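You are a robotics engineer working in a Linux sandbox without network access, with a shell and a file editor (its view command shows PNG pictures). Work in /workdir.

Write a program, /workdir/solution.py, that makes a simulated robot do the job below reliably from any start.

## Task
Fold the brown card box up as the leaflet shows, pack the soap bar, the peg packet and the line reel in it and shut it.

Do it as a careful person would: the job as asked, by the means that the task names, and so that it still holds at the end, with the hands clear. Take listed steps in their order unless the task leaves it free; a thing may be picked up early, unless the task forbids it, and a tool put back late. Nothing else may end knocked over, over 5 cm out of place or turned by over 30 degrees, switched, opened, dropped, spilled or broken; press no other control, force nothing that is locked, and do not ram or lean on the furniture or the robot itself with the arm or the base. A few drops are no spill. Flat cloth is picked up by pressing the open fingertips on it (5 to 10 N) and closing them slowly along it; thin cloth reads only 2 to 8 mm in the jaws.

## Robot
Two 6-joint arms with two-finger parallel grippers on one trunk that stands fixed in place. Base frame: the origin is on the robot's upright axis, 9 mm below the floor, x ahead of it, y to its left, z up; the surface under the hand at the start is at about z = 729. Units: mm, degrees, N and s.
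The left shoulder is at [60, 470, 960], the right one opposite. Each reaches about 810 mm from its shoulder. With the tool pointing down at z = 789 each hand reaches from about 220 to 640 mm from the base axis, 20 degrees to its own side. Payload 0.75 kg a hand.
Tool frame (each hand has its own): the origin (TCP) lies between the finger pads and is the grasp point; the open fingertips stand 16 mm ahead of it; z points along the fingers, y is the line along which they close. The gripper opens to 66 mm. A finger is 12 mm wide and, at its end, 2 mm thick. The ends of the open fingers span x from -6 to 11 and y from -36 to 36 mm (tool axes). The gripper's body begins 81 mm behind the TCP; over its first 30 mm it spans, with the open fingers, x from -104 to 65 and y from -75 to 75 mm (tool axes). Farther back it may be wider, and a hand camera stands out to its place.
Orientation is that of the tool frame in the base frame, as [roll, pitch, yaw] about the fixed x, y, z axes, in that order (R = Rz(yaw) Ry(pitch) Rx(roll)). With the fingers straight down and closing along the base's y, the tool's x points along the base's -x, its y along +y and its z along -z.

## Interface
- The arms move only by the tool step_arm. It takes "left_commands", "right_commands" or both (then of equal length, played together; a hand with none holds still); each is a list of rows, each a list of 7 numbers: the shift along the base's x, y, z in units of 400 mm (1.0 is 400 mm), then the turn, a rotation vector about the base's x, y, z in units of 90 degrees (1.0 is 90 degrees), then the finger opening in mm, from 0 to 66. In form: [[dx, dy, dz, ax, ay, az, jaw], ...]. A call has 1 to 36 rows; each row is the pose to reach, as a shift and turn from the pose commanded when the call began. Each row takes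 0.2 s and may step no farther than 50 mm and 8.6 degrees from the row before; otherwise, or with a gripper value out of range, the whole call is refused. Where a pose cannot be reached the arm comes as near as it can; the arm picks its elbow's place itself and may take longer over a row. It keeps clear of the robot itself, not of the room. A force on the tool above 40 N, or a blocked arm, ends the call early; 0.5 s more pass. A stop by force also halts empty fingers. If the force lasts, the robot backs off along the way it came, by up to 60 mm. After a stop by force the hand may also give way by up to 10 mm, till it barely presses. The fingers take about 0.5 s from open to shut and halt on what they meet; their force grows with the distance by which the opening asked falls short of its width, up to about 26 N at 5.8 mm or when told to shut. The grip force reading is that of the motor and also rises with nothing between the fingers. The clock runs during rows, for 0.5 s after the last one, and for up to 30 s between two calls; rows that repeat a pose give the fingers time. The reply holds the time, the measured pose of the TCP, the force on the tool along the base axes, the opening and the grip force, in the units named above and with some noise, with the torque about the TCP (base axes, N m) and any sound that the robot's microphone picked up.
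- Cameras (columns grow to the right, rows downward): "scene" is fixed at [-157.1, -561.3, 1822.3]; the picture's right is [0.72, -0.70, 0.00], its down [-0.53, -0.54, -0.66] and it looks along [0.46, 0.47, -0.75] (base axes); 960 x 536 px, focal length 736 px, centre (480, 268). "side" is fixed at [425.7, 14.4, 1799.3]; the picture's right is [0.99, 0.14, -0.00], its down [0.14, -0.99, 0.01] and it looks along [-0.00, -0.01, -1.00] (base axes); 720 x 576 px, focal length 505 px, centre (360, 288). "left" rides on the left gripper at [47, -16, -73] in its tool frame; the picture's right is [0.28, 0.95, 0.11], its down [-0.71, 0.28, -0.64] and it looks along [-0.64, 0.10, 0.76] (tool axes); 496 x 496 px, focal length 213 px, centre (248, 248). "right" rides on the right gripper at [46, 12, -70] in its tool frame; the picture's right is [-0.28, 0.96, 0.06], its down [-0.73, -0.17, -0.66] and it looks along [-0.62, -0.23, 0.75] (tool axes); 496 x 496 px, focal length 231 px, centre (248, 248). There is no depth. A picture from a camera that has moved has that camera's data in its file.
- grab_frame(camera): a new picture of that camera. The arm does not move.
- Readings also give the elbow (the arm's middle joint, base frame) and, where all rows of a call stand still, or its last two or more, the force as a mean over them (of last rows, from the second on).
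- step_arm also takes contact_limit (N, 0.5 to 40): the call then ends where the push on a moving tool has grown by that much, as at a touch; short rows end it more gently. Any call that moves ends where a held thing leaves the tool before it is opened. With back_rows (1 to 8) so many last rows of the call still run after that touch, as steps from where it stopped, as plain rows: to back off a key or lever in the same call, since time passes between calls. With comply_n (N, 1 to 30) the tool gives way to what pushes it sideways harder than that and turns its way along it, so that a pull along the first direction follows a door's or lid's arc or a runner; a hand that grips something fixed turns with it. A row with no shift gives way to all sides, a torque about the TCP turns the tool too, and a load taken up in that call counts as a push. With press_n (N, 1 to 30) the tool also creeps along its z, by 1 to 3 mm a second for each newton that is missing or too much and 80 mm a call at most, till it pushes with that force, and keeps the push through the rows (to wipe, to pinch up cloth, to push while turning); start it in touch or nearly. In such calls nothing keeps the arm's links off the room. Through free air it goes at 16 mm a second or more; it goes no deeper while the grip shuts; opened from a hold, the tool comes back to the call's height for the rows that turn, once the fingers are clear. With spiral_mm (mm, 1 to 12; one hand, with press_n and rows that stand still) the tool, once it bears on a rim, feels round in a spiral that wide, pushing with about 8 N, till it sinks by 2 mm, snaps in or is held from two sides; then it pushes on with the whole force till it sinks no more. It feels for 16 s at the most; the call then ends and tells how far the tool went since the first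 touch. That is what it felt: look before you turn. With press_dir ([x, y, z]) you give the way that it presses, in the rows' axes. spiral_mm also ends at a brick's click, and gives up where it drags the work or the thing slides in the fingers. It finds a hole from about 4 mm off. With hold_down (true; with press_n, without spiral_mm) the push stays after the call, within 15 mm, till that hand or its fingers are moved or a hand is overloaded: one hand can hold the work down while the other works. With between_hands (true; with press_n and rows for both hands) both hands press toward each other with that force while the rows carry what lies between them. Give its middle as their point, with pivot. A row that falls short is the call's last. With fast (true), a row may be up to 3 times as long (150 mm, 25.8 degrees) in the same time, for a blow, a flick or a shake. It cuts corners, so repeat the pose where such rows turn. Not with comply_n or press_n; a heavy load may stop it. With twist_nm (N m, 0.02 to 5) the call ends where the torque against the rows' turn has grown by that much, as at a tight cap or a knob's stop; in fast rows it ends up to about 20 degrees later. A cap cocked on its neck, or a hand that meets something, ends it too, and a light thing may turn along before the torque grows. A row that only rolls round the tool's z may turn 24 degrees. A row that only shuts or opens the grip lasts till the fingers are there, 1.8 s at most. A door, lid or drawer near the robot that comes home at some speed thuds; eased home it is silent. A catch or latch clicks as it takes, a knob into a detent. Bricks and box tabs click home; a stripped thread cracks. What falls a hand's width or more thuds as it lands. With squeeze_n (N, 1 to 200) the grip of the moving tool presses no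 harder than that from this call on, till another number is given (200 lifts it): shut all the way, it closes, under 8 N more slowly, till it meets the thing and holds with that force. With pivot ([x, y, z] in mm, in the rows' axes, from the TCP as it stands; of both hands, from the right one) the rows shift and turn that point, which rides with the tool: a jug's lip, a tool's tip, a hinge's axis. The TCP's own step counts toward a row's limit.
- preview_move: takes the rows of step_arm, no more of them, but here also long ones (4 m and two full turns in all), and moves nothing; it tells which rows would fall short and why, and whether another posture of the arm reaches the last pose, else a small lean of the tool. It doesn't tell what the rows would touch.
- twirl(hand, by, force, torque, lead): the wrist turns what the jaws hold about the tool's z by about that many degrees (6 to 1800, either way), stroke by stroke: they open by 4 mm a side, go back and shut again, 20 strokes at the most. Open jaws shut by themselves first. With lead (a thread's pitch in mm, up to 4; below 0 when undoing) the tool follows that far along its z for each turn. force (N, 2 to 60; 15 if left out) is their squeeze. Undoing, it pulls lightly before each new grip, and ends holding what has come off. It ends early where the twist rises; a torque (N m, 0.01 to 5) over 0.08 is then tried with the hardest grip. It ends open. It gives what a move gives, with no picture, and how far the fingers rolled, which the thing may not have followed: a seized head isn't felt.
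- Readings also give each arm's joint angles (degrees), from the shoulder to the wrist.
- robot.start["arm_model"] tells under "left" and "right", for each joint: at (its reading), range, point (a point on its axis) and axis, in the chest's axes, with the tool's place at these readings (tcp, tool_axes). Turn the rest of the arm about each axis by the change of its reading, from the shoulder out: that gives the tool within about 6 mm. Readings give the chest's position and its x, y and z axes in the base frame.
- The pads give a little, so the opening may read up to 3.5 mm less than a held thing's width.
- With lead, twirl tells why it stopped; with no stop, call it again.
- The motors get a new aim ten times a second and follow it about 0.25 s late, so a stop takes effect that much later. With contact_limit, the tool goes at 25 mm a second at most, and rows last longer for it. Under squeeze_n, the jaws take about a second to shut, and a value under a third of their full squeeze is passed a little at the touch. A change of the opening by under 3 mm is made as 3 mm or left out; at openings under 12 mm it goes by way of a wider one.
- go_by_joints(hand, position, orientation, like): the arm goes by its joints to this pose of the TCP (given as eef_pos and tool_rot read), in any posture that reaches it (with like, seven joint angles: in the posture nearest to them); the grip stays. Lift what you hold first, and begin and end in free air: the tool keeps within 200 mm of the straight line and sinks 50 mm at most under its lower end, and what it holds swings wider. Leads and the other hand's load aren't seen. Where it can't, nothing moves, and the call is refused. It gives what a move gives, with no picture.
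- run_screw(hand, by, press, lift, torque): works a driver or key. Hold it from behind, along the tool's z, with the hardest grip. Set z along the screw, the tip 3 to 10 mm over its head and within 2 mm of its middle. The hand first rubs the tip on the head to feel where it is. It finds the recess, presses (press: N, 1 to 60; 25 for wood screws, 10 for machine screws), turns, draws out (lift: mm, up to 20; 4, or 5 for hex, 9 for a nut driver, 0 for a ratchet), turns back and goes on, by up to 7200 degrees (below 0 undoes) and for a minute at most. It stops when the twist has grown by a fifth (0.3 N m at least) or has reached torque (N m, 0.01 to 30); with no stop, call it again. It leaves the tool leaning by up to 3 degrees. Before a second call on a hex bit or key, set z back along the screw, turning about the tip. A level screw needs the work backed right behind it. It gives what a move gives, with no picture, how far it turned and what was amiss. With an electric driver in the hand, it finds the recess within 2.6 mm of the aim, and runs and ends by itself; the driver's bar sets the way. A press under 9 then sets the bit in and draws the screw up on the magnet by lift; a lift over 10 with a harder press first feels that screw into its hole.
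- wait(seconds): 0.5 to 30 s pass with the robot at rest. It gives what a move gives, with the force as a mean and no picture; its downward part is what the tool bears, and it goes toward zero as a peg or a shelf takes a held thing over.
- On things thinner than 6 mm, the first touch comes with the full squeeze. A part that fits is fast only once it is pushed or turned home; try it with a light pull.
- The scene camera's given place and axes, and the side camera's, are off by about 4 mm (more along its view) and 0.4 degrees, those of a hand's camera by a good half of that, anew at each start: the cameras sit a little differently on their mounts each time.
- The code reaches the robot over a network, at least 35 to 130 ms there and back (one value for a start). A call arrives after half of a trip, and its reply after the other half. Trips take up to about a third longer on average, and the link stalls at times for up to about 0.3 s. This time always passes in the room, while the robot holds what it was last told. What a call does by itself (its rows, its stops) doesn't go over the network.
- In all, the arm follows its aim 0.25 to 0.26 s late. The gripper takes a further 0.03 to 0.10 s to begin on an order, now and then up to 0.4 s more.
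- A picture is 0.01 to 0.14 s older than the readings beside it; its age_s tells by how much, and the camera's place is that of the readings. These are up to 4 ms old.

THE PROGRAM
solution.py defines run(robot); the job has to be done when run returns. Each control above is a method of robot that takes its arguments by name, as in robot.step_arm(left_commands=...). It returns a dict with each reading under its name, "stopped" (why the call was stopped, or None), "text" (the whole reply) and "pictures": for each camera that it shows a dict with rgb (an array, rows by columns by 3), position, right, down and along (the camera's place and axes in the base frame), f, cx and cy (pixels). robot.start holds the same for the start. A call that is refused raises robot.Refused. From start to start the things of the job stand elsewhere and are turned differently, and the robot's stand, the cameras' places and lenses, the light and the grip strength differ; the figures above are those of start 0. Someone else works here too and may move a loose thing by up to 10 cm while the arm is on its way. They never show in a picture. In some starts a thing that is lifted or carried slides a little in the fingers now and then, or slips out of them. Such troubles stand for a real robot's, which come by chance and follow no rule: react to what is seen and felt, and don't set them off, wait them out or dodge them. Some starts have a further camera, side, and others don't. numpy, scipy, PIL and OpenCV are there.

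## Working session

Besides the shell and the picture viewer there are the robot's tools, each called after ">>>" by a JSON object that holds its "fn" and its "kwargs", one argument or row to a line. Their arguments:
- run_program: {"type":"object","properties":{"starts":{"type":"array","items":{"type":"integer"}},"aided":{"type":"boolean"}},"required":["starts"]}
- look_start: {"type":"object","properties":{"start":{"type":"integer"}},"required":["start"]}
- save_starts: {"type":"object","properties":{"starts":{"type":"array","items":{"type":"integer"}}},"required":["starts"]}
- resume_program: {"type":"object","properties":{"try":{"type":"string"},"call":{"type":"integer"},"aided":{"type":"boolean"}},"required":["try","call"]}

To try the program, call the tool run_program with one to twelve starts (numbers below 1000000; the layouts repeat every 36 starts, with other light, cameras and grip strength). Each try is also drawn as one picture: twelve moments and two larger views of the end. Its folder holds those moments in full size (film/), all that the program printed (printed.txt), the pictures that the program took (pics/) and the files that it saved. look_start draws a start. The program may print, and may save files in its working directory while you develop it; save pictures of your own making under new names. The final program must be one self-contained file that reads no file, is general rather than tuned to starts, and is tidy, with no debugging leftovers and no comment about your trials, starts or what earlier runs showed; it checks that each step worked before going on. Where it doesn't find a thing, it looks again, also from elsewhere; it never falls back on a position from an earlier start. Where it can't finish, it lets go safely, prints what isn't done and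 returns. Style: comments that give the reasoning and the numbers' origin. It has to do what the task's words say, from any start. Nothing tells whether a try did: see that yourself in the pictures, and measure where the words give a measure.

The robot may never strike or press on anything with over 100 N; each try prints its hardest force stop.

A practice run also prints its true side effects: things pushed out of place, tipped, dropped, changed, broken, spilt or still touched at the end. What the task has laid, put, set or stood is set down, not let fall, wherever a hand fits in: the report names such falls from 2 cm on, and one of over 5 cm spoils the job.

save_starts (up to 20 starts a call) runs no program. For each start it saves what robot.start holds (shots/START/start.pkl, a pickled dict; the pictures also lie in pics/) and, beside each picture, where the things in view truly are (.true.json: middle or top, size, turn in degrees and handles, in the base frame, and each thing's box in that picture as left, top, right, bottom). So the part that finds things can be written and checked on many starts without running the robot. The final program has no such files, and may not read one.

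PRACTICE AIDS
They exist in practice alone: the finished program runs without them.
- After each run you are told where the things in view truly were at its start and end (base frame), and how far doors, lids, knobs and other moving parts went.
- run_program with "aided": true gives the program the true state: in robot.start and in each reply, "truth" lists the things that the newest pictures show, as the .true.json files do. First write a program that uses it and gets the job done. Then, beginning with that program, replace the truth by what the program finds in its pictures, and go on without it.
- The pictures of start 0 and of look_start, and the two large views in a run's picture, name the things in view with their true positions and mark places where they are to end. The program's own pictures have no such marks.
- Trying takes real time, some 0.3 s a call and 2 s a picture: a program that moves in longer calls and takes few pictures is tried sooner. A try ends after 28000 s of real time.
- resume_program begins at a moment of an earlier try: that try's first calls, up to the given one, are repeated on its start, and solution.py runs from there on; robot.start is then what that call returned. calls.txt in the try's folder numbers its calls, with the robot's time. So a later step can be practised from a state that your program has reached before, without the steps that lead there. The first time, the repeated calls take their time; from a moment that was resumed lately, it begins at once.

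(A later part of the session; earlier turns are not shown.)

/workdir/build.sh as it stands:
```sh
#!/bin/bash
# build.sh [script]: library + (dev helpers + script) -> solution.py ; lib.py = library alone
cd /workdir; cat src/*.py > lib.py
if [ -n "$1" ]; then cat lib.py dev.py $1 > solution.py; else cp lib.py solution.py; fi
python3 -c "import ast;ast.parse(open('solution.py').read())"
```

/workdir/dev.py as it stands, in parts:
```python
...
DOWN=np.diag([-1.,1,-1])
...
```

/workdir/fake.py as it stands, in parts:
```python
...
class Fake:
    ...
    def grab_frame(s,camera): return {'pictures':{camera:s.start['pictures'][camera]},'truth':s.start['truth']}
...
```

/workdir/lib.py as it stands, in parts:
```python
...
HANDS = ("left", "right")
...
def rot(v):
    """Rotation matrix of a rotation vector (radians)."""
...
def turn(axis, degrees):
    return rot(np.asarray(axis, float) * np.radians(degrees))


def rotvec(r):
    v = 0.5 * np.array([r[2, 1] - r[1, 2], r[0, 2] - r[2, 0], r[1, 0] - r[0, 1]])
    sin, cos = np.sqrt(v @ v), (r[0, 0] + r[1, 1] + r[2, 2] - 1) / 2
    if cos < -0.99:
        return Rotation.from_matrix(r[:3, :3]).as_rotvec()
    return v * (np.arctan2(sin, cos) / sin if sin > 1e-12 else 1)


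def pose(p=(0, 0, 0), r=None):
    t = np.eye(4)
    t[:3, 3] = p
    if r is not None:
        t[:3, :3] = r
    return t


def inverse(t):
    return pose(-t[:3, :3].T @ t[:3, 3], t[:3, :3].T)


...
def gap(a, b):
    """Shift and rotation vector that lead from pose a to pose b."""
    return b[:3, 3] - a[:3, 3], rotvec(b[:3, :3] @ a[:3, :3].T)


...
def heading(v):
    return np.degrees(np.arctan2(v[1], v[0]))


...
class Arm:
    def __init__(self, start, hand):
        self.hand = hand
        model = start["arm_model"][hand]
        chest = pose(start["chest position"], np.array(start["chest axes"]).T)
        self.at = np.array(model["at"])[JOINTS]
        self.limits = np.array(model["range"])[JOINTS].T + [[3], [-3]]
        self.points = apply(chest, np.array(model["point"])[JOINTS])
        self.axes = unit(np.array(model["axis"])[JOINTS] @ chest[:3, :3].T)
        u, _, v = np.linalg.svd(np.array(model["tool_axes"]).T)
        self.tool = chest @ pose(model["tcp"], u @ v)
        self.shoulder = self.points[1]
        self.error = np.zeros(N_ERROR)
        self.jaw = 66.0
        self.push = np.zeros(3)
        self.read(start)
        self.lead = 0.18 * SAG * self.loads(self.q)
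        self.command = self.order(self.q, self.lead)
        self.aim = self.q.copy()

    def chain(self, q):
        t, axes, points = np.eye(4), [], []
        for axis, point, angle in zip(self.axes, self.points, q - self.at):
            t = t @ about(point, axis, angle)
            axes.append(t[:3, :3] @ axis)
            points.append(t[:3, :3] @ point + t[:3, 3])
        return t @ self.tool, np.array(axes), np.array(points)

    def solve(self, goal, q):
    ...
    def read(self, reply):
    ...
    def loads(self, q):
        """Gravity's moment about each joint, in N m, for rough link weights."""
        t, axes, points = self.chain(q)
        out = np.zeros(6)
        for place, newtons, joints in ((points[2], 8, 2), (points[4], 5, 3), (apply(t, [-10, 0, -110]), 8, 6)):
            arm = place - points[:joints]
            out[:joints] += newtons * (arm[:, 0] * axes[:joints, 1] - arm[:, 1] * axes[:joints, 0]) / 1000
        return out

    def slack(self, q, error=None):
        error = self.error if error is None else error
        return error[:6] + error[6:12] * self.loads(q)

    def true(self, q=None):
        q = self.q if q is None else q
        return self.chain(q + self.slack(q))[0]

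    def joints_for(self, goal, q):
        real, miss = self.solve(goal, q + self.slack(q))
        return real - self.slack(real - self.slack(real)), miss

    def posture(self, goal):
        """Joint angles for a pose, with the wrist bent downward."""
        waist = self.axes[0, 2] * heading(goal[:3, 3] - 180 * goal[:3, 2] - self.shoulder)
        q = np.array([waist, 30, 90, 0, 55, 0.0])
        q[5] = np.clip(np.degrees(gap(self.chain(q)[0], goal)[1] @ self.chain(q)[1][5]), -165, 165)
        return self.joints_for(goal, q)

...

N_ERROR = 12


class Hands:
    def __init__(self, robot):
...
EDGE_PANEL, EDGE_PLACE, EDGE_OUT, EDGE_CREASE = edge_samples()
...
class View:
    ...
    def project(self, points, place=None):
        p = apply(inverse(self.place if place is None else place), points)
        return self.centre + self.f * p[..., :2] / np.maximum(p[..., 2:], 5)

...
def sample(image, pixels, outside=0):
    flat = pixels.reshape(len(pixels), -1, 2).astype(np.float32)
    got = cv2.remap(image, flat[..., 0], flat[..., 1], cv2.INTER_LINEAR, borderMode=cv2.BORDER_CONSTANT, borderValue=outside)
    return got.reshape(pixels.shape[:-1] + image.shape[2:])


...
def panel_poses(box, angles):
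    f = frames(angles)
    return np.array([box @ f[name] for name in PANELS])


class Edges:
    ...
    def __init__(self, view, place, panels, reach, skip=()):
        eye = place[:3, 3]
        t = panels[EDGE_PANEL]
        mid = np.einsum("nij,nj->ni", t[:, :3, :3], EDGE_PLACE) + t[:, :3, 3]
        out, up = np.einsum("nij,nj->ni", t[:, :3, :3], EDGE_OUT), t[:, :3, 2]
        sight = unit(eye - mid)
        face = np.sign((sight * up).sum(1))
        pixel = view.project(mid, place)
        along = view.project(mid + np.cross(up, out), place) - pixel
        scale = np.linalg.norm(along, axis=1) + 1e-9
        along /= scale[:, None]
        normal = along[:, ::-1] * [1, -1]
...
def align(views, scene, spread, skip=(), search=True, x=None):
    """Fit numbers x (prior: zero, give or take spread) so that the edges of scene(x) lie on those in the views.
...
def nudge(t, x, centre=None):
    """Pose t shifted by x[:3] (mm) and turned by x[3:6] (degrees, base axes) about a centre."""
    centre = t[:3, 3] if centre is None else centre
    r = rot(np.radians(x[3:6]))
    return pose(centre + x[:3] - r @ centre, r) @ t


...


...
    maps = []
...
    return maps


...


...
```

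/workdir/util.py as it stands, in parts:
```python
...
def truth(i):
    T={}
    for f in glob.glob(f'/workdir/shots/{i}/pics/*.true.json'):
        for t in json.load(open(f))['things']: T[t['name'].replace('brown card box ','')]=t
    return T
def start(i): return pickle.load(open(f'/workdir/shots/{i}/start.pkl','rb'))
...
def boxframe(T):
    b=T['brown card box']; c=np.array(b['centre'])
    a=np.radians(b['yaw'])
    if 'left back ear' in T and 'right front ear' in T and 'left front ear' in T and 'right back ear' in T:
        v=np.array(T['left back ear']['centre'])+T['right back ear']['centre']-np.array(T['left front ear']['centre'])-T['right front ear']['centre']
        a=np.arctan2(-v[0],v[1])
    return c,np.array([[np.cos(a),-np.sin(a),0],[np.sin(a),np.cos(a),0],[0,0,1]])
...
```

View /workdir/v/a.png

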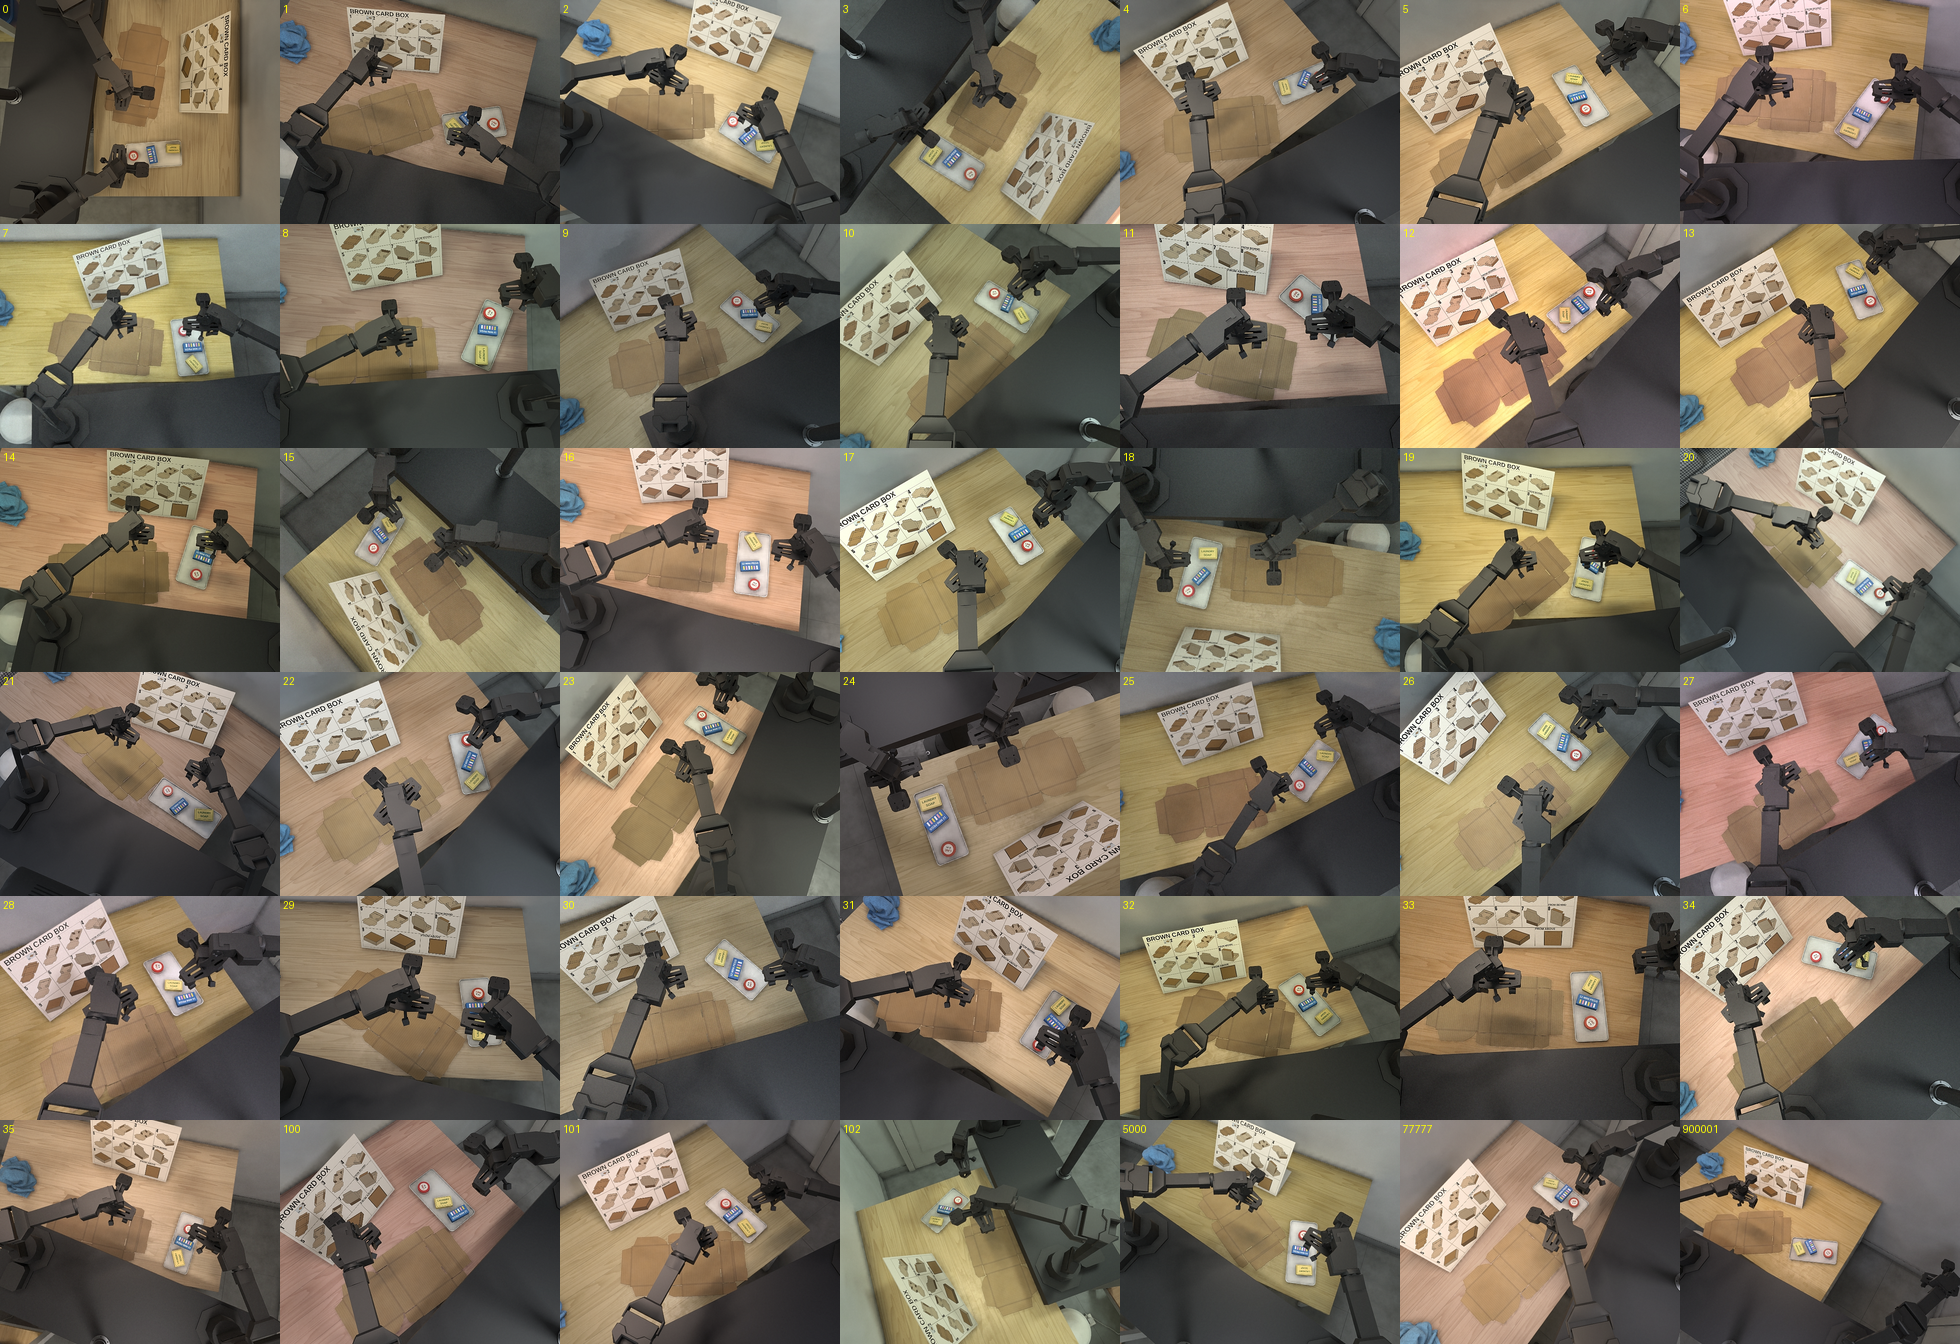

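```bash
cd /workdir && cat > src/d_eyes.py <<'EOF'
# ---------------------------------------------------------------- looking

CELL = 2.5
TABLE = np.stack(np.meshgrid(np.arange(-200, 1000, CELL), np.arange(-600, 900, CELL), indexing="ij"), -1)


def from_above(view, image, z, outside=0):
    """A picture laid out on the level plane at height z, one pixel for each cell of TABLE."""
    return sample(image, view.project(np.dstack([TABLE, np.full(TABLE.shape[:2], z)])), outside)


def edge_maps(view, z):
    """For twelve directions of an edge's normal, how much each cell of a level plane looks like such an edge."""
    tones = from_above(view, cv2.GaussianBlur(view.tones, (0, 0), 0.8), z) / np.float32([0.016, 0.0045, 0.008])
    blind = cv2.dilate(from_above(view, view.dark, z, 1), np.ones((5, 5), np.uint8)) > 0
    gx, gy = np.gradient(tones, axis=(0, 1))
    xx, xy, yy = [cv2.GaussianBlur((a * b).sum(2), (0, 0), 0.9) for a, b in ((gx, gx), (gx, gy), (gy, gy))]
    maps = []
    for a in np.radians(np.arange(12) * 30.0):
        score = np.maximum(0, ((xx - yy) * float(np.cos(a)) + 2 * xy * float(np.sin(a))) / (xx + yy + 3)) ** 2 * ~blind
        maps.append((score - cv2.blur(score, (13, 13))) * ~blind)
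    return maps


def search(views, z, angles):
    """The pose on the table at which the box's level edges fit the views best, and how clearly it beats any other."""
    panels = panel_poses(np.eye(4), angles)[EDGE_PANEL]
    points = np.einsum("nij,nj->ni", panels[:, :3, :3], EDGE_PLACE) + panels[:, :3, 3]
    runs = np.einsum("nij,nj->ni", panels[:, :3, :3], np.cross(Z, EDGE_OUT))
    use = (abs(runs[:, 2]) < 0.35) & (points[:, 2] < 60)
    points, runs, weights = points[use], runs[use], np.where(EDGE_CREASE[use], 0.3, 1).astype(np.float32)
    layers = np.rint(points[:, 2] / 12.5) * 12.5
    margin = int(380 / CELL)
    size = np.subtract(TABLE.shape[:2], 2 * margin)
    yaws, total = np.arange(-50, 50.5, 1.25), 0
    for view in views:
        maps = {layer: edge_maps(view, z + layer) for layer in set(layers)}
        fit = np.zeros((len(yaws), *size), np.float32)
        for sheet, yaw in zip(fit, yaws):
            cells = np.rint(points @ turn(Z, yaw).T / CELL).astype(int) + margin
            ways = np.rint((heading(runs.T) + yaw + 90) / 15).astype(int) % 12
            for (i, j, _), way, layer, weight in zip(cells, ways, layers, weights):
                sheet += weight * maps[layer][way][i:i + size[0], j:j + size[1]]
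        total = total + ndimage.uniform_filter(ndimage.maximum_filter(fit, (4, 9, 9)), (2, 3, 3)) ** 2
    k, i, j = np.unravel_index(total.argmax(), total.shape)
    best = total[k, i, j]
    total[:, max(0, i - 12):i + 13, max(0, j - 12):j + 13] = 0
    return pose([*TABLE[i + margin, j + margin], z], turn(Z, yaws[k])), best / total.max()


EOF
./build.sh && cat > an11.py <<'EOF'
exec(open('lib.py').read()); exec(open('dev.py').read())
import util,os,time,sys
I=sorted(int(i) for i in os.listdir('shots'))[int(sys.argv[1])::2]
for i in I:
    s=util.start(i); c,R=util.boxframe(util.truth(i)); t=time.time()
    V=[View(p) for k,p in s['pictures'].items() if k!='side']
    B,m=search(V,721,{})
    print(i,(B[:3,3]-c).round().astype(int).tolist(),round(heading(B[:3,0])-heading(R[:,0]),1),round(float(m),1),end=' | ')
print(round(time.time()-t,1))
EOF
export OMP_NUM_THREADS=1; python3 an11.py 0 > /tmp/o0 & python3 an11.py 1 > /tmp/o1; wait; cat /tmp/o0 /tmp/o1; python3 - <<'EOF'
exec(open('/workdir/lib.py').read())
import sys; sys.path.insert(0,'/workdir'); import util,pickle
s=util.start(0); print([k for k in s if k!='pictures']); print(s['text'][:200]); print({k:v for k,v in s['pictures']['left'].items() if k!='rgb'})
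s,fixed,data=pickle.load(open('/workdir/runs/009_start18/data.pkl','rb'))
E=[]
for h,T,r,fr in data:
    a=Arm(s,h); a.read(r); g=gap(a.chain(a.q)[0],a.reading); E.append(np.r_[g[0],np.degrees(g[1])])
print(np.abs(E).max(0).round(2))
EOF
```

```text
0 [-24, -2, -9] 2.8 4.7 | 2 [10, -2, 8] 0.2 5.5 | 4 [-3, 4, -3] 1.0 3.2 | 6 [4, 10, 8] 0.0 4.4 | 8 [2, 5, -2] -0.5 7.1 | 10 [2, -2, -4] -0.2 3.6 | 12 [-4, -2, 3] 1.9 1.6 | 14 [-10, 5, -7] -0.3 1.8 | 16 [10, -18, -5] 0.5 1.5 | 18 [3, -1, 1] -0.0 6.9 | 20 [6, 4, 3] 3.1 3.9 | 22 [2, 2, -5] 0.8 5.1 | 24 [2, -10, -8] -0.2 1.8 | 26 [0, -6, -4] 0.3 4.3 | 28 [-16, 6, -9] 1.2 4.0 | 30 [4, 4, -5] 0.8 4.2 | 32 [-7, -4, 0] 2.6 5.1 | 34 [5, -12, -3] 2.3 5.2 | 100 [-19, 14, -9] 0.0 2.7 | 102 [7, 6, -5] 1.6 2.2 | 104 [-4, -14, 0] 1.4 4.4 | 106 [-10, 6, -3] 2.3 1.5 | 5000 [-4, -12, 0] 2.6 4.7 | 5002 [-5, -14, -3] 2.3 4.4 | 77777 [4, -10, -6] 3.1 5.6 | 900001 [-10, -8, 9] 0.5 3.8 | 2.3
1 [-13, -2, 9] 1.5 3.6 | 3 [2, -16, -7] -0.0 3.3 | 5 [0, -9, -8] 0.9 2.6 | 7 [6, 2, -10] 2.7 4.5 | 9 [4, 0, -10] 1.4 4.8 | 11 [-1, -8, 6] 0.5 4.7 | 13 [-3, -19, 8] 0.7 3.3 | 15 [-4, -4, 5] 2.8 4.5 | 17 [0, -6, -6] 3.1 5.6 | 19 [-2, 5, 0] 0.3 3.3 | 21 [0, -7, -6] 2.5 2.6 | 23 [-11, 16, 6] 2.8 5.0 | 25 [6, -8, -5] 0.2 5.5 | 27 [-5, -2, 3] -0.8 4.7 | 29 [4, 3, -7] 0.4 5.8 | 31 [-2, 0, 9] 1.4 2.8 | 33 [4, -2, 9] 4.2 3.0 | 35 [18, -17, 3] 2.6 6.0 | 101 [1, 8, -7] 0.4 4.8 | 103 [-4, -2, 9] 1.5 2.9 | 105 [-2, 1, 9] 4.2 4.8 | 107 [-2, 18, 3] 1.3 1.3 | 5001 [1, -4, 9] 4.3 2.6 | 5003 [6, -14, 3] 1.3 5.7 | 77778 [0, -6, 1] 1.1 3.6 | 900002 [-4, 8, 8] 2.7 6.0 | 2.4
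['stopped', 'text', 't', 'left_eef_pos', 'left_tool_rot', 'left_force', 'left_ft_torque', 'left_finger_gap', 'left_grasp_force', 'left_joint angles', 'left_elbow', 'right_eef_pos', 'right_tool_rot', 'right_force', 'right_ft_torque', 'right_finger_gap', 'right_grasp_force', 'right_joint angles', 'right_elbow', 'chest position', 'chest axes', 'arm_model']
t: 0.0
left_eef_pos: [346.3, 73.5, 991.2]
left_tool_rot: [179.4, -0.3, 180.0]
left_force: [0.0, 1.0, 0.2]
left_ft_torque: [0.01, -0.01, 0.0]
left_finger_gap: 66.0
left_grasp_force: 0.1
left_joint angl
{'position': array([ 299.8,   56.5, 1064.4]), 'right': array([-0.2799,  0.9552, -0.0962]), 'down': array([0.7159, 0.2744, 0.6421]), 'along': array([ 0.6397,  0.1109, -0.7606]), 'f': 213.3, 'cx': 248.0, 'cy': 248.0, 'age_s': 0.032}
[0.03 0.03 0.01 0.09 0.08 0.05]
```

```bash
cd /workdir && cat >> src/d_eyes.py <<'EOF'
FLAT = panel_poses(np.eye(4), {})


class Eyes:
    """The cameras, and the fit of their errors and the arms' on the flat blank."""

    def __init__(self, robot, arms):
        self.robot, self.arms = robot, arms
        pictures = robot.start["pictures"]
        self.fixed = [camera for camera in pictures if camera not in HANDS]
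        self.mount = {camera: np.zeros(6) for camera in pictures}
        self.first = {camera: self.view(camera, picture) for camera, picture in pictures.items()}
        self.bracket = {h: inverse(arms[h].reading) @ self.first[h].given for h in HANDS}

    def view(self, camera, picture=None):
        view = View(picture or self.robot.grab_frame(camera=camera)["pictures"][camera])
        view.camera = camera
        if camera in HANDS:
            view.q = self.arms[camera].q.copy()
            view.bracket = inverse(self.arms[camera].chain(view.q)[0]) @ view.given
        view.place = self.place(view)
        return view

    def place(self, view):
        error = self.mount[view.camera]
        given = self.arms[view.camera].true(view.q) @ view.bracket if view.camera in HANDS else view.given
        return given @ pose(error[:3], rot(np.radians(error[3:])))

    def shows(self, hand, goal, points):
        """Which points the hand's camera would show from a pose; the fingers fill the picture's lower half."""
        view = self.first[hand]
        share = view.project(points, goal @ self.bracket[hand]) / view.rgb.shape[1::-1]
        return ((share > 0.03) & (share < [0.97, 0.42])).all(-1)

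    def sight(self, view, box):
        """Where a camera stands in the flat blank's frame, by its picture alone."""
        place = inverse(box) @ self.place(view)
        x, spread, view.support = align([view], lambda x: ([nudge(place, x, 0 * Z)], FLAT), [12, 12, 7, 1.5, 1.5, 3])
        view.seen = nudge(place, x, 0 * Z)
        view.weights = np.linalg.cholesky(np.linalg.inv(spread + np.diag([0.5, 0.5, 0.5, 0.1, 0.1, 0.1]) ** 2)).T

    def calibrate(self, views, box):
        """Fit the blank's pose, the joints' offsets and the cameras' mounts to the sightings; odd ones count little."""
        errors = [self.arms[h].error for h in HANDS] + list(self.mount.values())
        spread = np.r_[[1, 0.5, 0.5, 2, 2, 2] * 2, np.concatenate([np.repeat([2, 0.25] if c in HANDS else [4, 0.4], 3) for c in self.mount]), 50, 50, 20, 10]

        def misses(x):
            x = x * spread
            for error, values in zip(errors, x[:-4].reshape(-1, 6)):
                error[:] = values
            moved = nudge(box, np.r_[x[-4:-1], 0, 0, x[-1]])
            motions = [inverse(moved) @ self.place(v) @ inverse(v.seen) for v in views]
            return np.array([v.weights @ np.r_[m[:3, 3], np.degrees(rotvec(m))] for v, m in zip(views, motions)]), moved

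        x = np.r_[np.concatenate(errors), np.zeros(4)] / spread
        miss = misses(x)[0]
        jac = np.stack([(misses(x + step)[0] - miss) * 1e3 for step in 1e-3 * np.eye(len(x))], -1)
        trust = np.ones(len(views))
        for scale in np.geomspace(2000, 20, 12):
            step = np.linalg.solve(np.einsum("n,nij,nik->jk", trust, jac, jac) + np.eye(len(x)), -np.einsum("n,nij,ni->j", trust, jac, miss) - x)
            trust = 1 / (1 + ((miss + jac @ step) ** 2).sum(1) / scale)
        return misses(x + step)[1], trust


EOF
python3 - <<'EOF'
import re
p='/workdir/src/b_arm.py'; s=open(p).read()
s=s.replace("np.zeros(N_ERROR)","np.zeros(6)").replace("N_ERROR = 12\n\n\n","")
s=s.replace('''    def slack(self, q, error=None):
        error = self.error if error is None else error
        return error[:6] + error[6:12] * self.loads(q)

''','').replace("self.chain(q + self.slack(q))[0]","self.chain(q + self.error)[0]")
s=s.replace('''        real, miss = self.solve(goal, q + self.slack(q))
        return real - self.slack(real - self.slack(real)), miss''','''        real, miss = self.solve(goal, q + self.error)
        return real - self.error, miss''')
open(p,'w').write(s)
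EOF
./build.sh; cat > an12.py <<'EOF'
exec(open('lib.py').read()); exec(open('dev.py').read())
import util,time,types,sys
np.set_printoptions(precision=2)
i=int(sys.argv[1])
s,fixed,data=pickle.load(open(f'runs/009_start{i}/data.pkl','rb')); c,R=util.boxframe(util.truth(i))
def go(pick):
    arms={h:Arm(s,h) for h in HANDS}; E=Eyes(types.SimpleNamespace(start=s),arms); V=list(E.first.values()); t=time.time()
    B=go.B=getattr(go,'B',None) if hasattr(go,'B') else search(V,721,{})[0]
    for v in V: E.sight(v,B)
    B,w=E.calibrate(V,B)
    if len(pick)>40: print('first',B[:3,3]-c,w,np.array([v.support for v in V]))
    for k in pick:
        h,T,r,fr=data[k]; arms[h].read(r); V.append(E.view(h,fr['pictures'][h])); E.sight(V[-1],B)
        if len(pick)<40 or k%5==0: B,w=E.calibrate(V,B)
    B,w=E.calibrate(V,B)
    print(B[:3,3]-c,round(heading(B[:3,0])-heading(R[:,0]),2),np.sort(w)[:3],arms['left'].error,arms['right'].error,round(time.time()-t,1))
    return E,B
E0,B0=go(range(60)); print(E0.mount)
for k in range(4):
    E,B=go(list(range(k,30,4))[:7]+list(range(30+k,60,4))[:7])
    for h,ps in (('left',([260,335],[410,335],[560,335],[410,150])),('right',([330,0],[450,-250]))):
        print('   ',h,*[E0.arms[h].true(E.arms[h].posture(pose([*p,740],DOWN))[0])[:3,3]-[*p,740]+(B-B0)[:3,3] for p in ps],'mount',(E.mount[h]-E0.mount[h])[:3])
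EOF
export OMP_NUM_THREADS=1; python3 an12.py 18 > /tmp/o0 & python3 an12.py 26 > /tmp/o1; wait; cat /tmp/o0 /tmp/o1
```

```text
first [1.77 0.53 0.59] [0.99 0.99 1.   1.  ] [0.73 0.64 0.69 0.67]
[-0.63 -0.03  0.21] 0.03 [0.48 0.63 0.72] [-0.03 -0.04 -0.07  0.47  0.26  2.39] [ 0.15  0.06 -0.27 -0.21  0.44 -1.15] 7.8
{'scene': array([-0.7 ,  1.33, -0.31, -0.19,  0.12, -0.2 ]), 'right': array([ 0.48, -2.12, -0.1 ,  0.12,  0.23,  0.16]), 'left': array([-0.1 , -0.31,  1.75, -0.05, -0.06, -0.11]), 'side': array([-0.39,  0.43,  0.44, -0.1 , -0.08, -0.02])}
[-0.49  0.32  0.39] -0.01 [0.85 0.87 0.88] [-0.04 -0.03 -0.11  0.44  0.29  2.35] [ 0.13  0.05 -0.24 -0.15  0.36 -1.11] 1.5
    left [-0.06  0.4   0.18] [-0.07  0.3   0.14] [-0.    0.21  0.13] [-0.06  0.32  0.14] mount [ 0.51  0.02 -0.15]
    right [0.08 0.25 0.26] [0.08 0.32 0.24] mount [0.11 0.02 0.07]
[-1.12 -0.31  0.38] 0.01 [0.78 0.8  0.82] [ 0.06 -0.14  0.01  0.46  0.22  2.47] [ 0.19 -0.05 -0.14 -0.27  0.43 -1.11] 1.4
    left [-0.12 -0.11 -0.1 ] [-0.17  0.17 -0.22] [-0.26  0.43 -0.33] [ 0.03  0.17 -0.29] mount [-0.22  0.33  0.24]
    right [-0.16 -0.19 -0.34] [-0.03 -0.26 -0.27] mount [-0.13 -0.04 -0.  ]
[-0.35  0.1   0.23] 0.03 [0.86 0.87 0.88] [-0.08 -0.05 -0.06  0.47  0.25  2.34] [ 0.12  0.13 -0.34 -0.13  0.45 -1.18] 1.5
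    left [ 0.23 -0.09 -0.  ] [ 0.22 -0.2  -0.02] [ 0.21 -0.32 -0.01] [ 0.05 -0.22 -0.01] mount [-0.05 -0.29 -0.03]
    right [ 0.2  -0.03  0.32] [0.07 0.01 0.28] mount [ 0.28  0.06 -0.23]
[-0.53  0.28  0.11] 0.12 [0.64 0.65 0.79] [-0.1  -0.05 -0.01  0.52  0.21  2.43] [ 0.16  0.2  -0.41 -0.21  0.5  -1.21] 1.6
    left [ 0.23 -0.04 -0.04] [ 0.22 -0.09  0.  ] [ 0.16 -0.17  0.08] [-0.02 -0.13  0.06] mount [-0.29  0.17  0.02]
    right [0.08 0.14 0.52] [-0.15  0.11  0.43] mount [-0.03  0.35 -0.31]
first [ 1.16 -0.76 -5.45] [0.98 0.99 1.   1.  ] [0.72 0.63 0.58 0.67]
[-3.11  0.42 -0.81] -0.07 [0.62 0.66 0.69] [-0.06 -0.02 -0.27  0.7   1.22  2.41] [-0.91  0.01  0.25  1.87  1.07  1.28] 7.9
{'scene': array([-1.74, -0.92, -2.62,  0.43,  0.  ,  0.23]), 'right': array([-2.  ,  0.45, -1.09, -0.1 ,  0.02,  0.08]), 'left': array([ 3.17, -0.1 , -0.78,  0.13, -0.14, -0.17]), 'side': array([ 0.69,  0.14, -6.1 , -0.21, -0.03,  0.22])}
[-1.88  0.01 -1.04] 0.11 [0.68 0.77 0.77] [-0.18  0.15 -0.54  0.74  1.31  2.51] [-0.95  0.27  0.07  1.75  0.97  1.1 ] 1.5
    left [-0.14 -0.04  0.05] [-0.12 -0.65  0.05] [ 0.22 -1.15  0.11] [-0.06 -0.45  0.1 ] mount [-0.8  -0.06  0.08]
    right [ 0.33 -0.44  1.42] [ 0.33 -0.2   1.15] mount [ 0.01  0.28 -1.32]
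[-3.75  1.25 -2.32] -0.04 [0.79 0.79 0.79] [-0.08 -0.   -0.17  0.72  1.23  2.39] [-0.78  0.14  0.16  1.82  1.04  1.35] 1.5
    left [ 0.15  0.18 -1.27] [ 0.17  0.36 -1.1 ] [ 0.07  0.44 -0.9 ] [-0.13  0.13 -0.95] mount [0.   0.09 1.  ]
    right [ 0.2   0.16 -0.66] [-0.43 -0.06 -0.8 ] mount [-0.25 -0.33  0.47]
[-2.84  0.16 -1.87] -0.05 [0.61 0.67 0.71] [-0.07  0.14 -0.39  0.63  1.18  2.44] [-0.93  0.13  0.24  1.87  0.99  1.23] 1.5
    left [-0.22 -0.1  -0.59] [-0.23 -0.34 -0.4 ] [-0.08 -0.54 -0.15] [-0.19 -0.28 -0.22] mount [ 0.06 -0.22  0.17]
    right [ 0.14 -0.06  0.02] [ 0.28 -0.05 -0.17] mount [ 0.09  0.37 -0.09]
[-2.75  1.7  -0.95] 0.01 [0.75 0.79 0.8 ] [-0.14 -0.26  0.03  0.66  1.27  2.38] [-0.84  0.25 -0.12  1.8   1.05  1.35] 1.4
    left [ 1.65 -0.07 -0.67] [ 1.63  0.12 -0.82] [ 1.28  0.13 -0.99] [ 0.82 -0.22 -0.93] mount [ 0.12 -0.45  0.75]
    right [ 0.09 -0.16  0.42] [-1.02  0.04  0.36] mount [ 0.66  0.19 -0.52]
```

```bash
cd /workdir && df -h . | tail -1; du -sh runs; ls runs/096_start18 runs/096_start18/pics | head -40; tail -5 runs/096_start18/calls.txt; ls x | tr '\n' ' '; echo; cat x/g5.py x/g6.py x/g7.py x/g8.py 2>/dev/null | head -70
```

```text
/dev/vda        252G  4.8G   77G   6% /
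2.7G	runs
runs/096_start18:
calls.txt
film
film.png
log.txt
pics
printed.txt
solution.py
t001_side_begin.png
t002_left_begin.png
t003_side_laid.png
t004_left_laid.png
t005_side_laid.png
t006_left_laid.png
t007_side_laid.png
t008_left_laid.png
t009_side_free.png
t010_left_free.png
t011_side_tipped.png
t012_left_tipped.png
t013_side_back.png
t014_left_back.png
t015_side_shifted.png
t016_left_shifted.png
t017_side_packed.png
t018_left_packed.png
t019_side_over.png
t020_left_over.png
t021_scene_over.png
t022_side_horn.png
t023_left_horn.png
t024_scene_horn.png
t025_side_horn.png
t026_left_horn.png
t027_scene_horn.png
t028_side_horn.png
t029_left_horn.png
t030_scene_horn.png
t031_side_horn.png
t032_left_horn.png
730 1313.8 s grab_frame
731 1344.6 s wait
732 1344.6 s grab_frame
733 1344.9 s grab_frame
734 1345.0 s grab_frame
cal.py e1.py e2.py e3.py e4.py e5.py e6.py f1.py g1.py g2.py g3.py g4.py g5.py g6.py h1.py h10.py h11.py h12.py h2.py h3.py h4.py h5.py h6.py h7.py h8.py h9.py id.py old_tuck.py pv.py rock.py 
def main(robot):
    J=dev(robot); J.look('begin')
    for s in (-1,1): J.shift(s,pose([400,320,J.box[2,3]]))
    J.fold('top',56.5,150,74)
    for i in range(2): J.peel('front',52.5,hold=8)
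def main(robot):
    J=dev(robot); J.look('begin')
    if J.fake:
        J.box=pose([392,380,720]); J.look=lambda *a,**k:0; J.angles={('side',1):89,('side',-1):89,'front':52,'top':80,**{('ear',s,e):85 for s in (1,-1) for e in (1,-1)}}
    def two(c,a,b,d=0,jaw=None):
        a,b=np.array(a,float)-[d,0],np.array(b,float)-[d,0]
        return c.hand(a,heading(b-a),np.linalg.norm(b-a),-1,jaw)
    def push(c,o,z): return two(c,(o-32,z),(o,z-19))
    c=J.crease('front',lambda c:[push(c,40,70),push(c,0,52),two(c,(-10,10),(0,11),20)])
    J.travel(push(c,38,85)); J.move([push(c,36,54)]); J.feel(c,'front')
    for o,z in ((25,53),(15,53),(5,52.5),(-3,52),(-9,51),(-15,49),(-19,46)):
        J.move([push(c,o,z)],5,True); J.feel(c,'front')
    J.look('up')
    c.frame=Crease(J.box,J.angles,'front').frame
    for slope,r,lean in ((200,28,-25),(215,33,-15),(230,38,-5),(245,42,5)):
        a=np.array([-6.8,51])+polar(r,slope,CARD/2); b=np.array([1.5,a[1]+(1.5-a[0])*np.tan(np.radians(lean))])
        J.move([two(c,a,b)],5,True); J.feel(c,'front')
    for k in range(2): J.move([c.hand([-4,12],6,0)]*4,5,True); J.feel(c,'front')
    J.move([c.hand([-4,12],0,13)]*4,5,True); J.feel(c,'front')
    J.look('squeezed',keep=True)
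    J.move([c.hand([-4,15],0,66)]*2+[c.hand([-4,90],0,66)]); J.look('free')
```

```bash
cd /workdir && for r in 071 074; do sed -n '/^def main/,$p' runs/${r}_start18/solution.py; grep -v '^  #' runs/${r}_start18/log.txt | cut -c1-190 | head -42; done; ls runs/096_start18/pics | head -5
```

```text
def main(robot):
    J=dev(robot); J.look('begin')
    if J.fake:
        J.box=pose([408,335,720]); J.look=lambda *a,**k:0; J.angles={('side',1):90,('side',-1):88,**{('ear',s,e):-23 for s in (1,-1) for e in (1,-1)}}
    J.press(('side',-1),WALL,153)
    J.shift(1,pose([408,335,J.box[2,3]]))
    for e in (1,-1):
        for s in (1,-1): J.ear(s,e)
    if J.fake: return
    J.fold('top',56.5,150,74)
    for i in range(2): J.peel('front',52.5,hold=8)
resumed 396_100_65_161 [395.7 100.1  65.  161.3]
236 begin [394.4 350.9 719.9] yaw -10.6 tilt 0 s-=86.2 e--=-9.6 e-+=-9.6 s+=91.3 e+-=-23.7 e++=-23.9
    in -27.7,16.0 out -27.7,16.0 (149.9) F [-6.   2.4 11.3] o 0.0 g 26.0 152.0 
248 pressed [404.1 349.5 719.8] yaw -9.6 tilt 0 s-=90.8 e--=-22.7 e-+=-22.9 s+=91.1 e+-=-23.7 e++=-23.9
255 shifted [409.6 335.4 719.8] yaw -0.5 tilt 0 s-=90.6 e--=-22.7 e-+=-22.9 s+=91.3 e+-=-23.7 e++=-23.9
263 over [546.7 295.2 719.7] yaw 66.2 tilt 0 front=0.7 s-=90.6 e--=-22.7? e-+=-22.9 s+=92.0 e+-=-23.7 e++=78.7
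266 ear [546.2 297.3 719.8] yaw 65.9 tilt 0 front=0.7? s-=90.5 e--=-22.7? e-+=-22.9 s+=88.6 e+-=-23.7 e++=35.7
273 over [553.4 286.8 719.9] yaw 62.0 tilt 0 s-=87.6 e--=-22.6 e-+=141.0 s+=88.6 e+-=-23.7? e++=35.7
276 ear [554.1 287.7 719.9] yaw 61.6 tilt 0 s-=84.5 e--=-22.6 e-+=83.2 s+=88.6 e+-=-23.7? e++=35.7
FAILED the left arm does not reach [710. 331. 801.]
def main(robot):
    J=dev(robot); J.look('begin')
    for s in (-1,1): J.shift(s,pose([400,320,J.box[2,3]]))
    J.fold('top',56.5,150,74)
    for i in range(2): J.peel('front',52.5,hold=8)
resumed 559_71_48_162 [559.   71.5  47.9 162.3]
296 begin [421.  328.7 719.7] yaw 2.0 tilt 0 front=0.7 s-=86.0 e--=86.0 e-+=85.9 s+=83.8 e+-=85.1 e++=83.3
303 shifted [400.8 319.  719.9] yaw -0.2 tilt 0 s-=91.4 e--=85.9 e-+=85.8 s+=83.8 e+-=85.1 e++=83.3
310 shifted [398.7 321.9 719.8] yaw -0.2 tilt 0 s-=91.4 e--=85.9 e-+=85.8 s+=91.9 e+-=85.1 e++=83.3
    in -2.3,0.8 out 55.2,-2.0 (-2.1) F [ 6.7 -8.9 15.1] o 57.5 g 8.0  
    in -4.2,2.2 out 28.1,36.8 (52.6) F [ 5.1 -5.  14.5] o 47.3 g 0.0 -0 4 -1 
324 free [393.5 328.6 719.8] yaw -0.2 tilt 0 top=3.4 inner=-1.3 s-=91.3 e--=85.8 e-+=85.8 s+=91.8 e+-=85.0 e++=83.3
    in -0.8,1.3 out 55.2,-1.4 (-1.5) F [ 3.2 -5.9 15.6] o 56.1 g 8.6  
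    in -1.0,3.7 out 33.6,41.6 (51.1) F [ 0.5 -7.3 15.5] o 51.3 g 8.2 -0 37 16 
337 free [395.3 335.5 719.8] yaw -0.8 tilt 0 top=16.7 inner=3.4 s-=91.2 e--=85.7 e-+=85.7 s+=91.7 e+-=84.9 e++=83.2
    in -7.6,1.5 out 50.4,-0.6 (-0.6) F [ 1.1 -1.6 16.6] o 58.1 g 5.8  
    in -4.2,3.7 out 27.4,38.4 (54.5) F [ 1.2 -6.9 15.9] o 46.9 g 4.0 -0 55 17 
351 free [395.1 344.  719.7] yaw -0.8 tilt 0 top=28.4 inner=5.3 s-=91.2 e--=85.6 e-+=85.4 s+=91.7 e+-=84.8 e++=82.9
    in -14.3,1.4 out 39.8,-1.0 (-1.5) F [-0.4  1.7 15.8] o 54.1 g 3.8  
    in -13.5,2.8 out 12.5,29.7 (67.1) F [ 3.  -1.3 17. ] o 37.4 g 0.2 -0 89 15 
363 free [392.3 344.3 719.8] yaw -0.6 tilt 0 top=49.6 inner=5.6 s-=91.1 e--=85.5 e-+=85.4 s+=91.6 e+-=84.7 e++=82.9
    in -23.0,3.0 out -13.5,12.3 (137.6) F [ 3.3 -7.4 14.9] o 13.3 g 0.0 -0 136 12 
376 laid [390.3 351.1 719.8] yaw -0.6 tilt 0 top=80.1 inner=6.3 s-=91.1 e--=85.8 e-+=85.3 s+=91.6 e+-=85.1 e++=82.9
    in -4.6,1.8 out 50.0,-0.8 (-1.0) F [ 4.  -5.3 13.6] o 54.7 g 6.9  
    in -4.5,3.9 out 28.9,39.8 (54.0) F [ 1.4 -8.2 18.5] o 49.0 g 7.0 48 94 6 89 89 87 86 
389 free [390.  364.6 719.9] yaw -0.9 tilt 0 front=25.2 top=80.6 inner=6.3 s-=89.4 e--=85.9 e-+=85.2 s+=89.1 e+-=85.1 e++=82.8
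    in -13.4,1.5 out 43.7,-0.7 (-1.0) F [ 1.7 -2.  18.4] o 57.1 g 9.3  
    in -11.4,3.7 out 16.7,33.8 (63.7) F [-1.  -5.1 18.5] o 41.1 g 7.2 91 80 6 89 88 93 93 
401 free [391.9 380.1 719.8] yaw -0.5 tilt 0 front=51.8 top=79.5 inner=6.3 s-=88.7 e--=86.3 e-+=85.1 s+=88.4 e+-=86.1 e++=82.7
640_side.json
640_side.png
641_left.json
641_left.png
648_left.json
```

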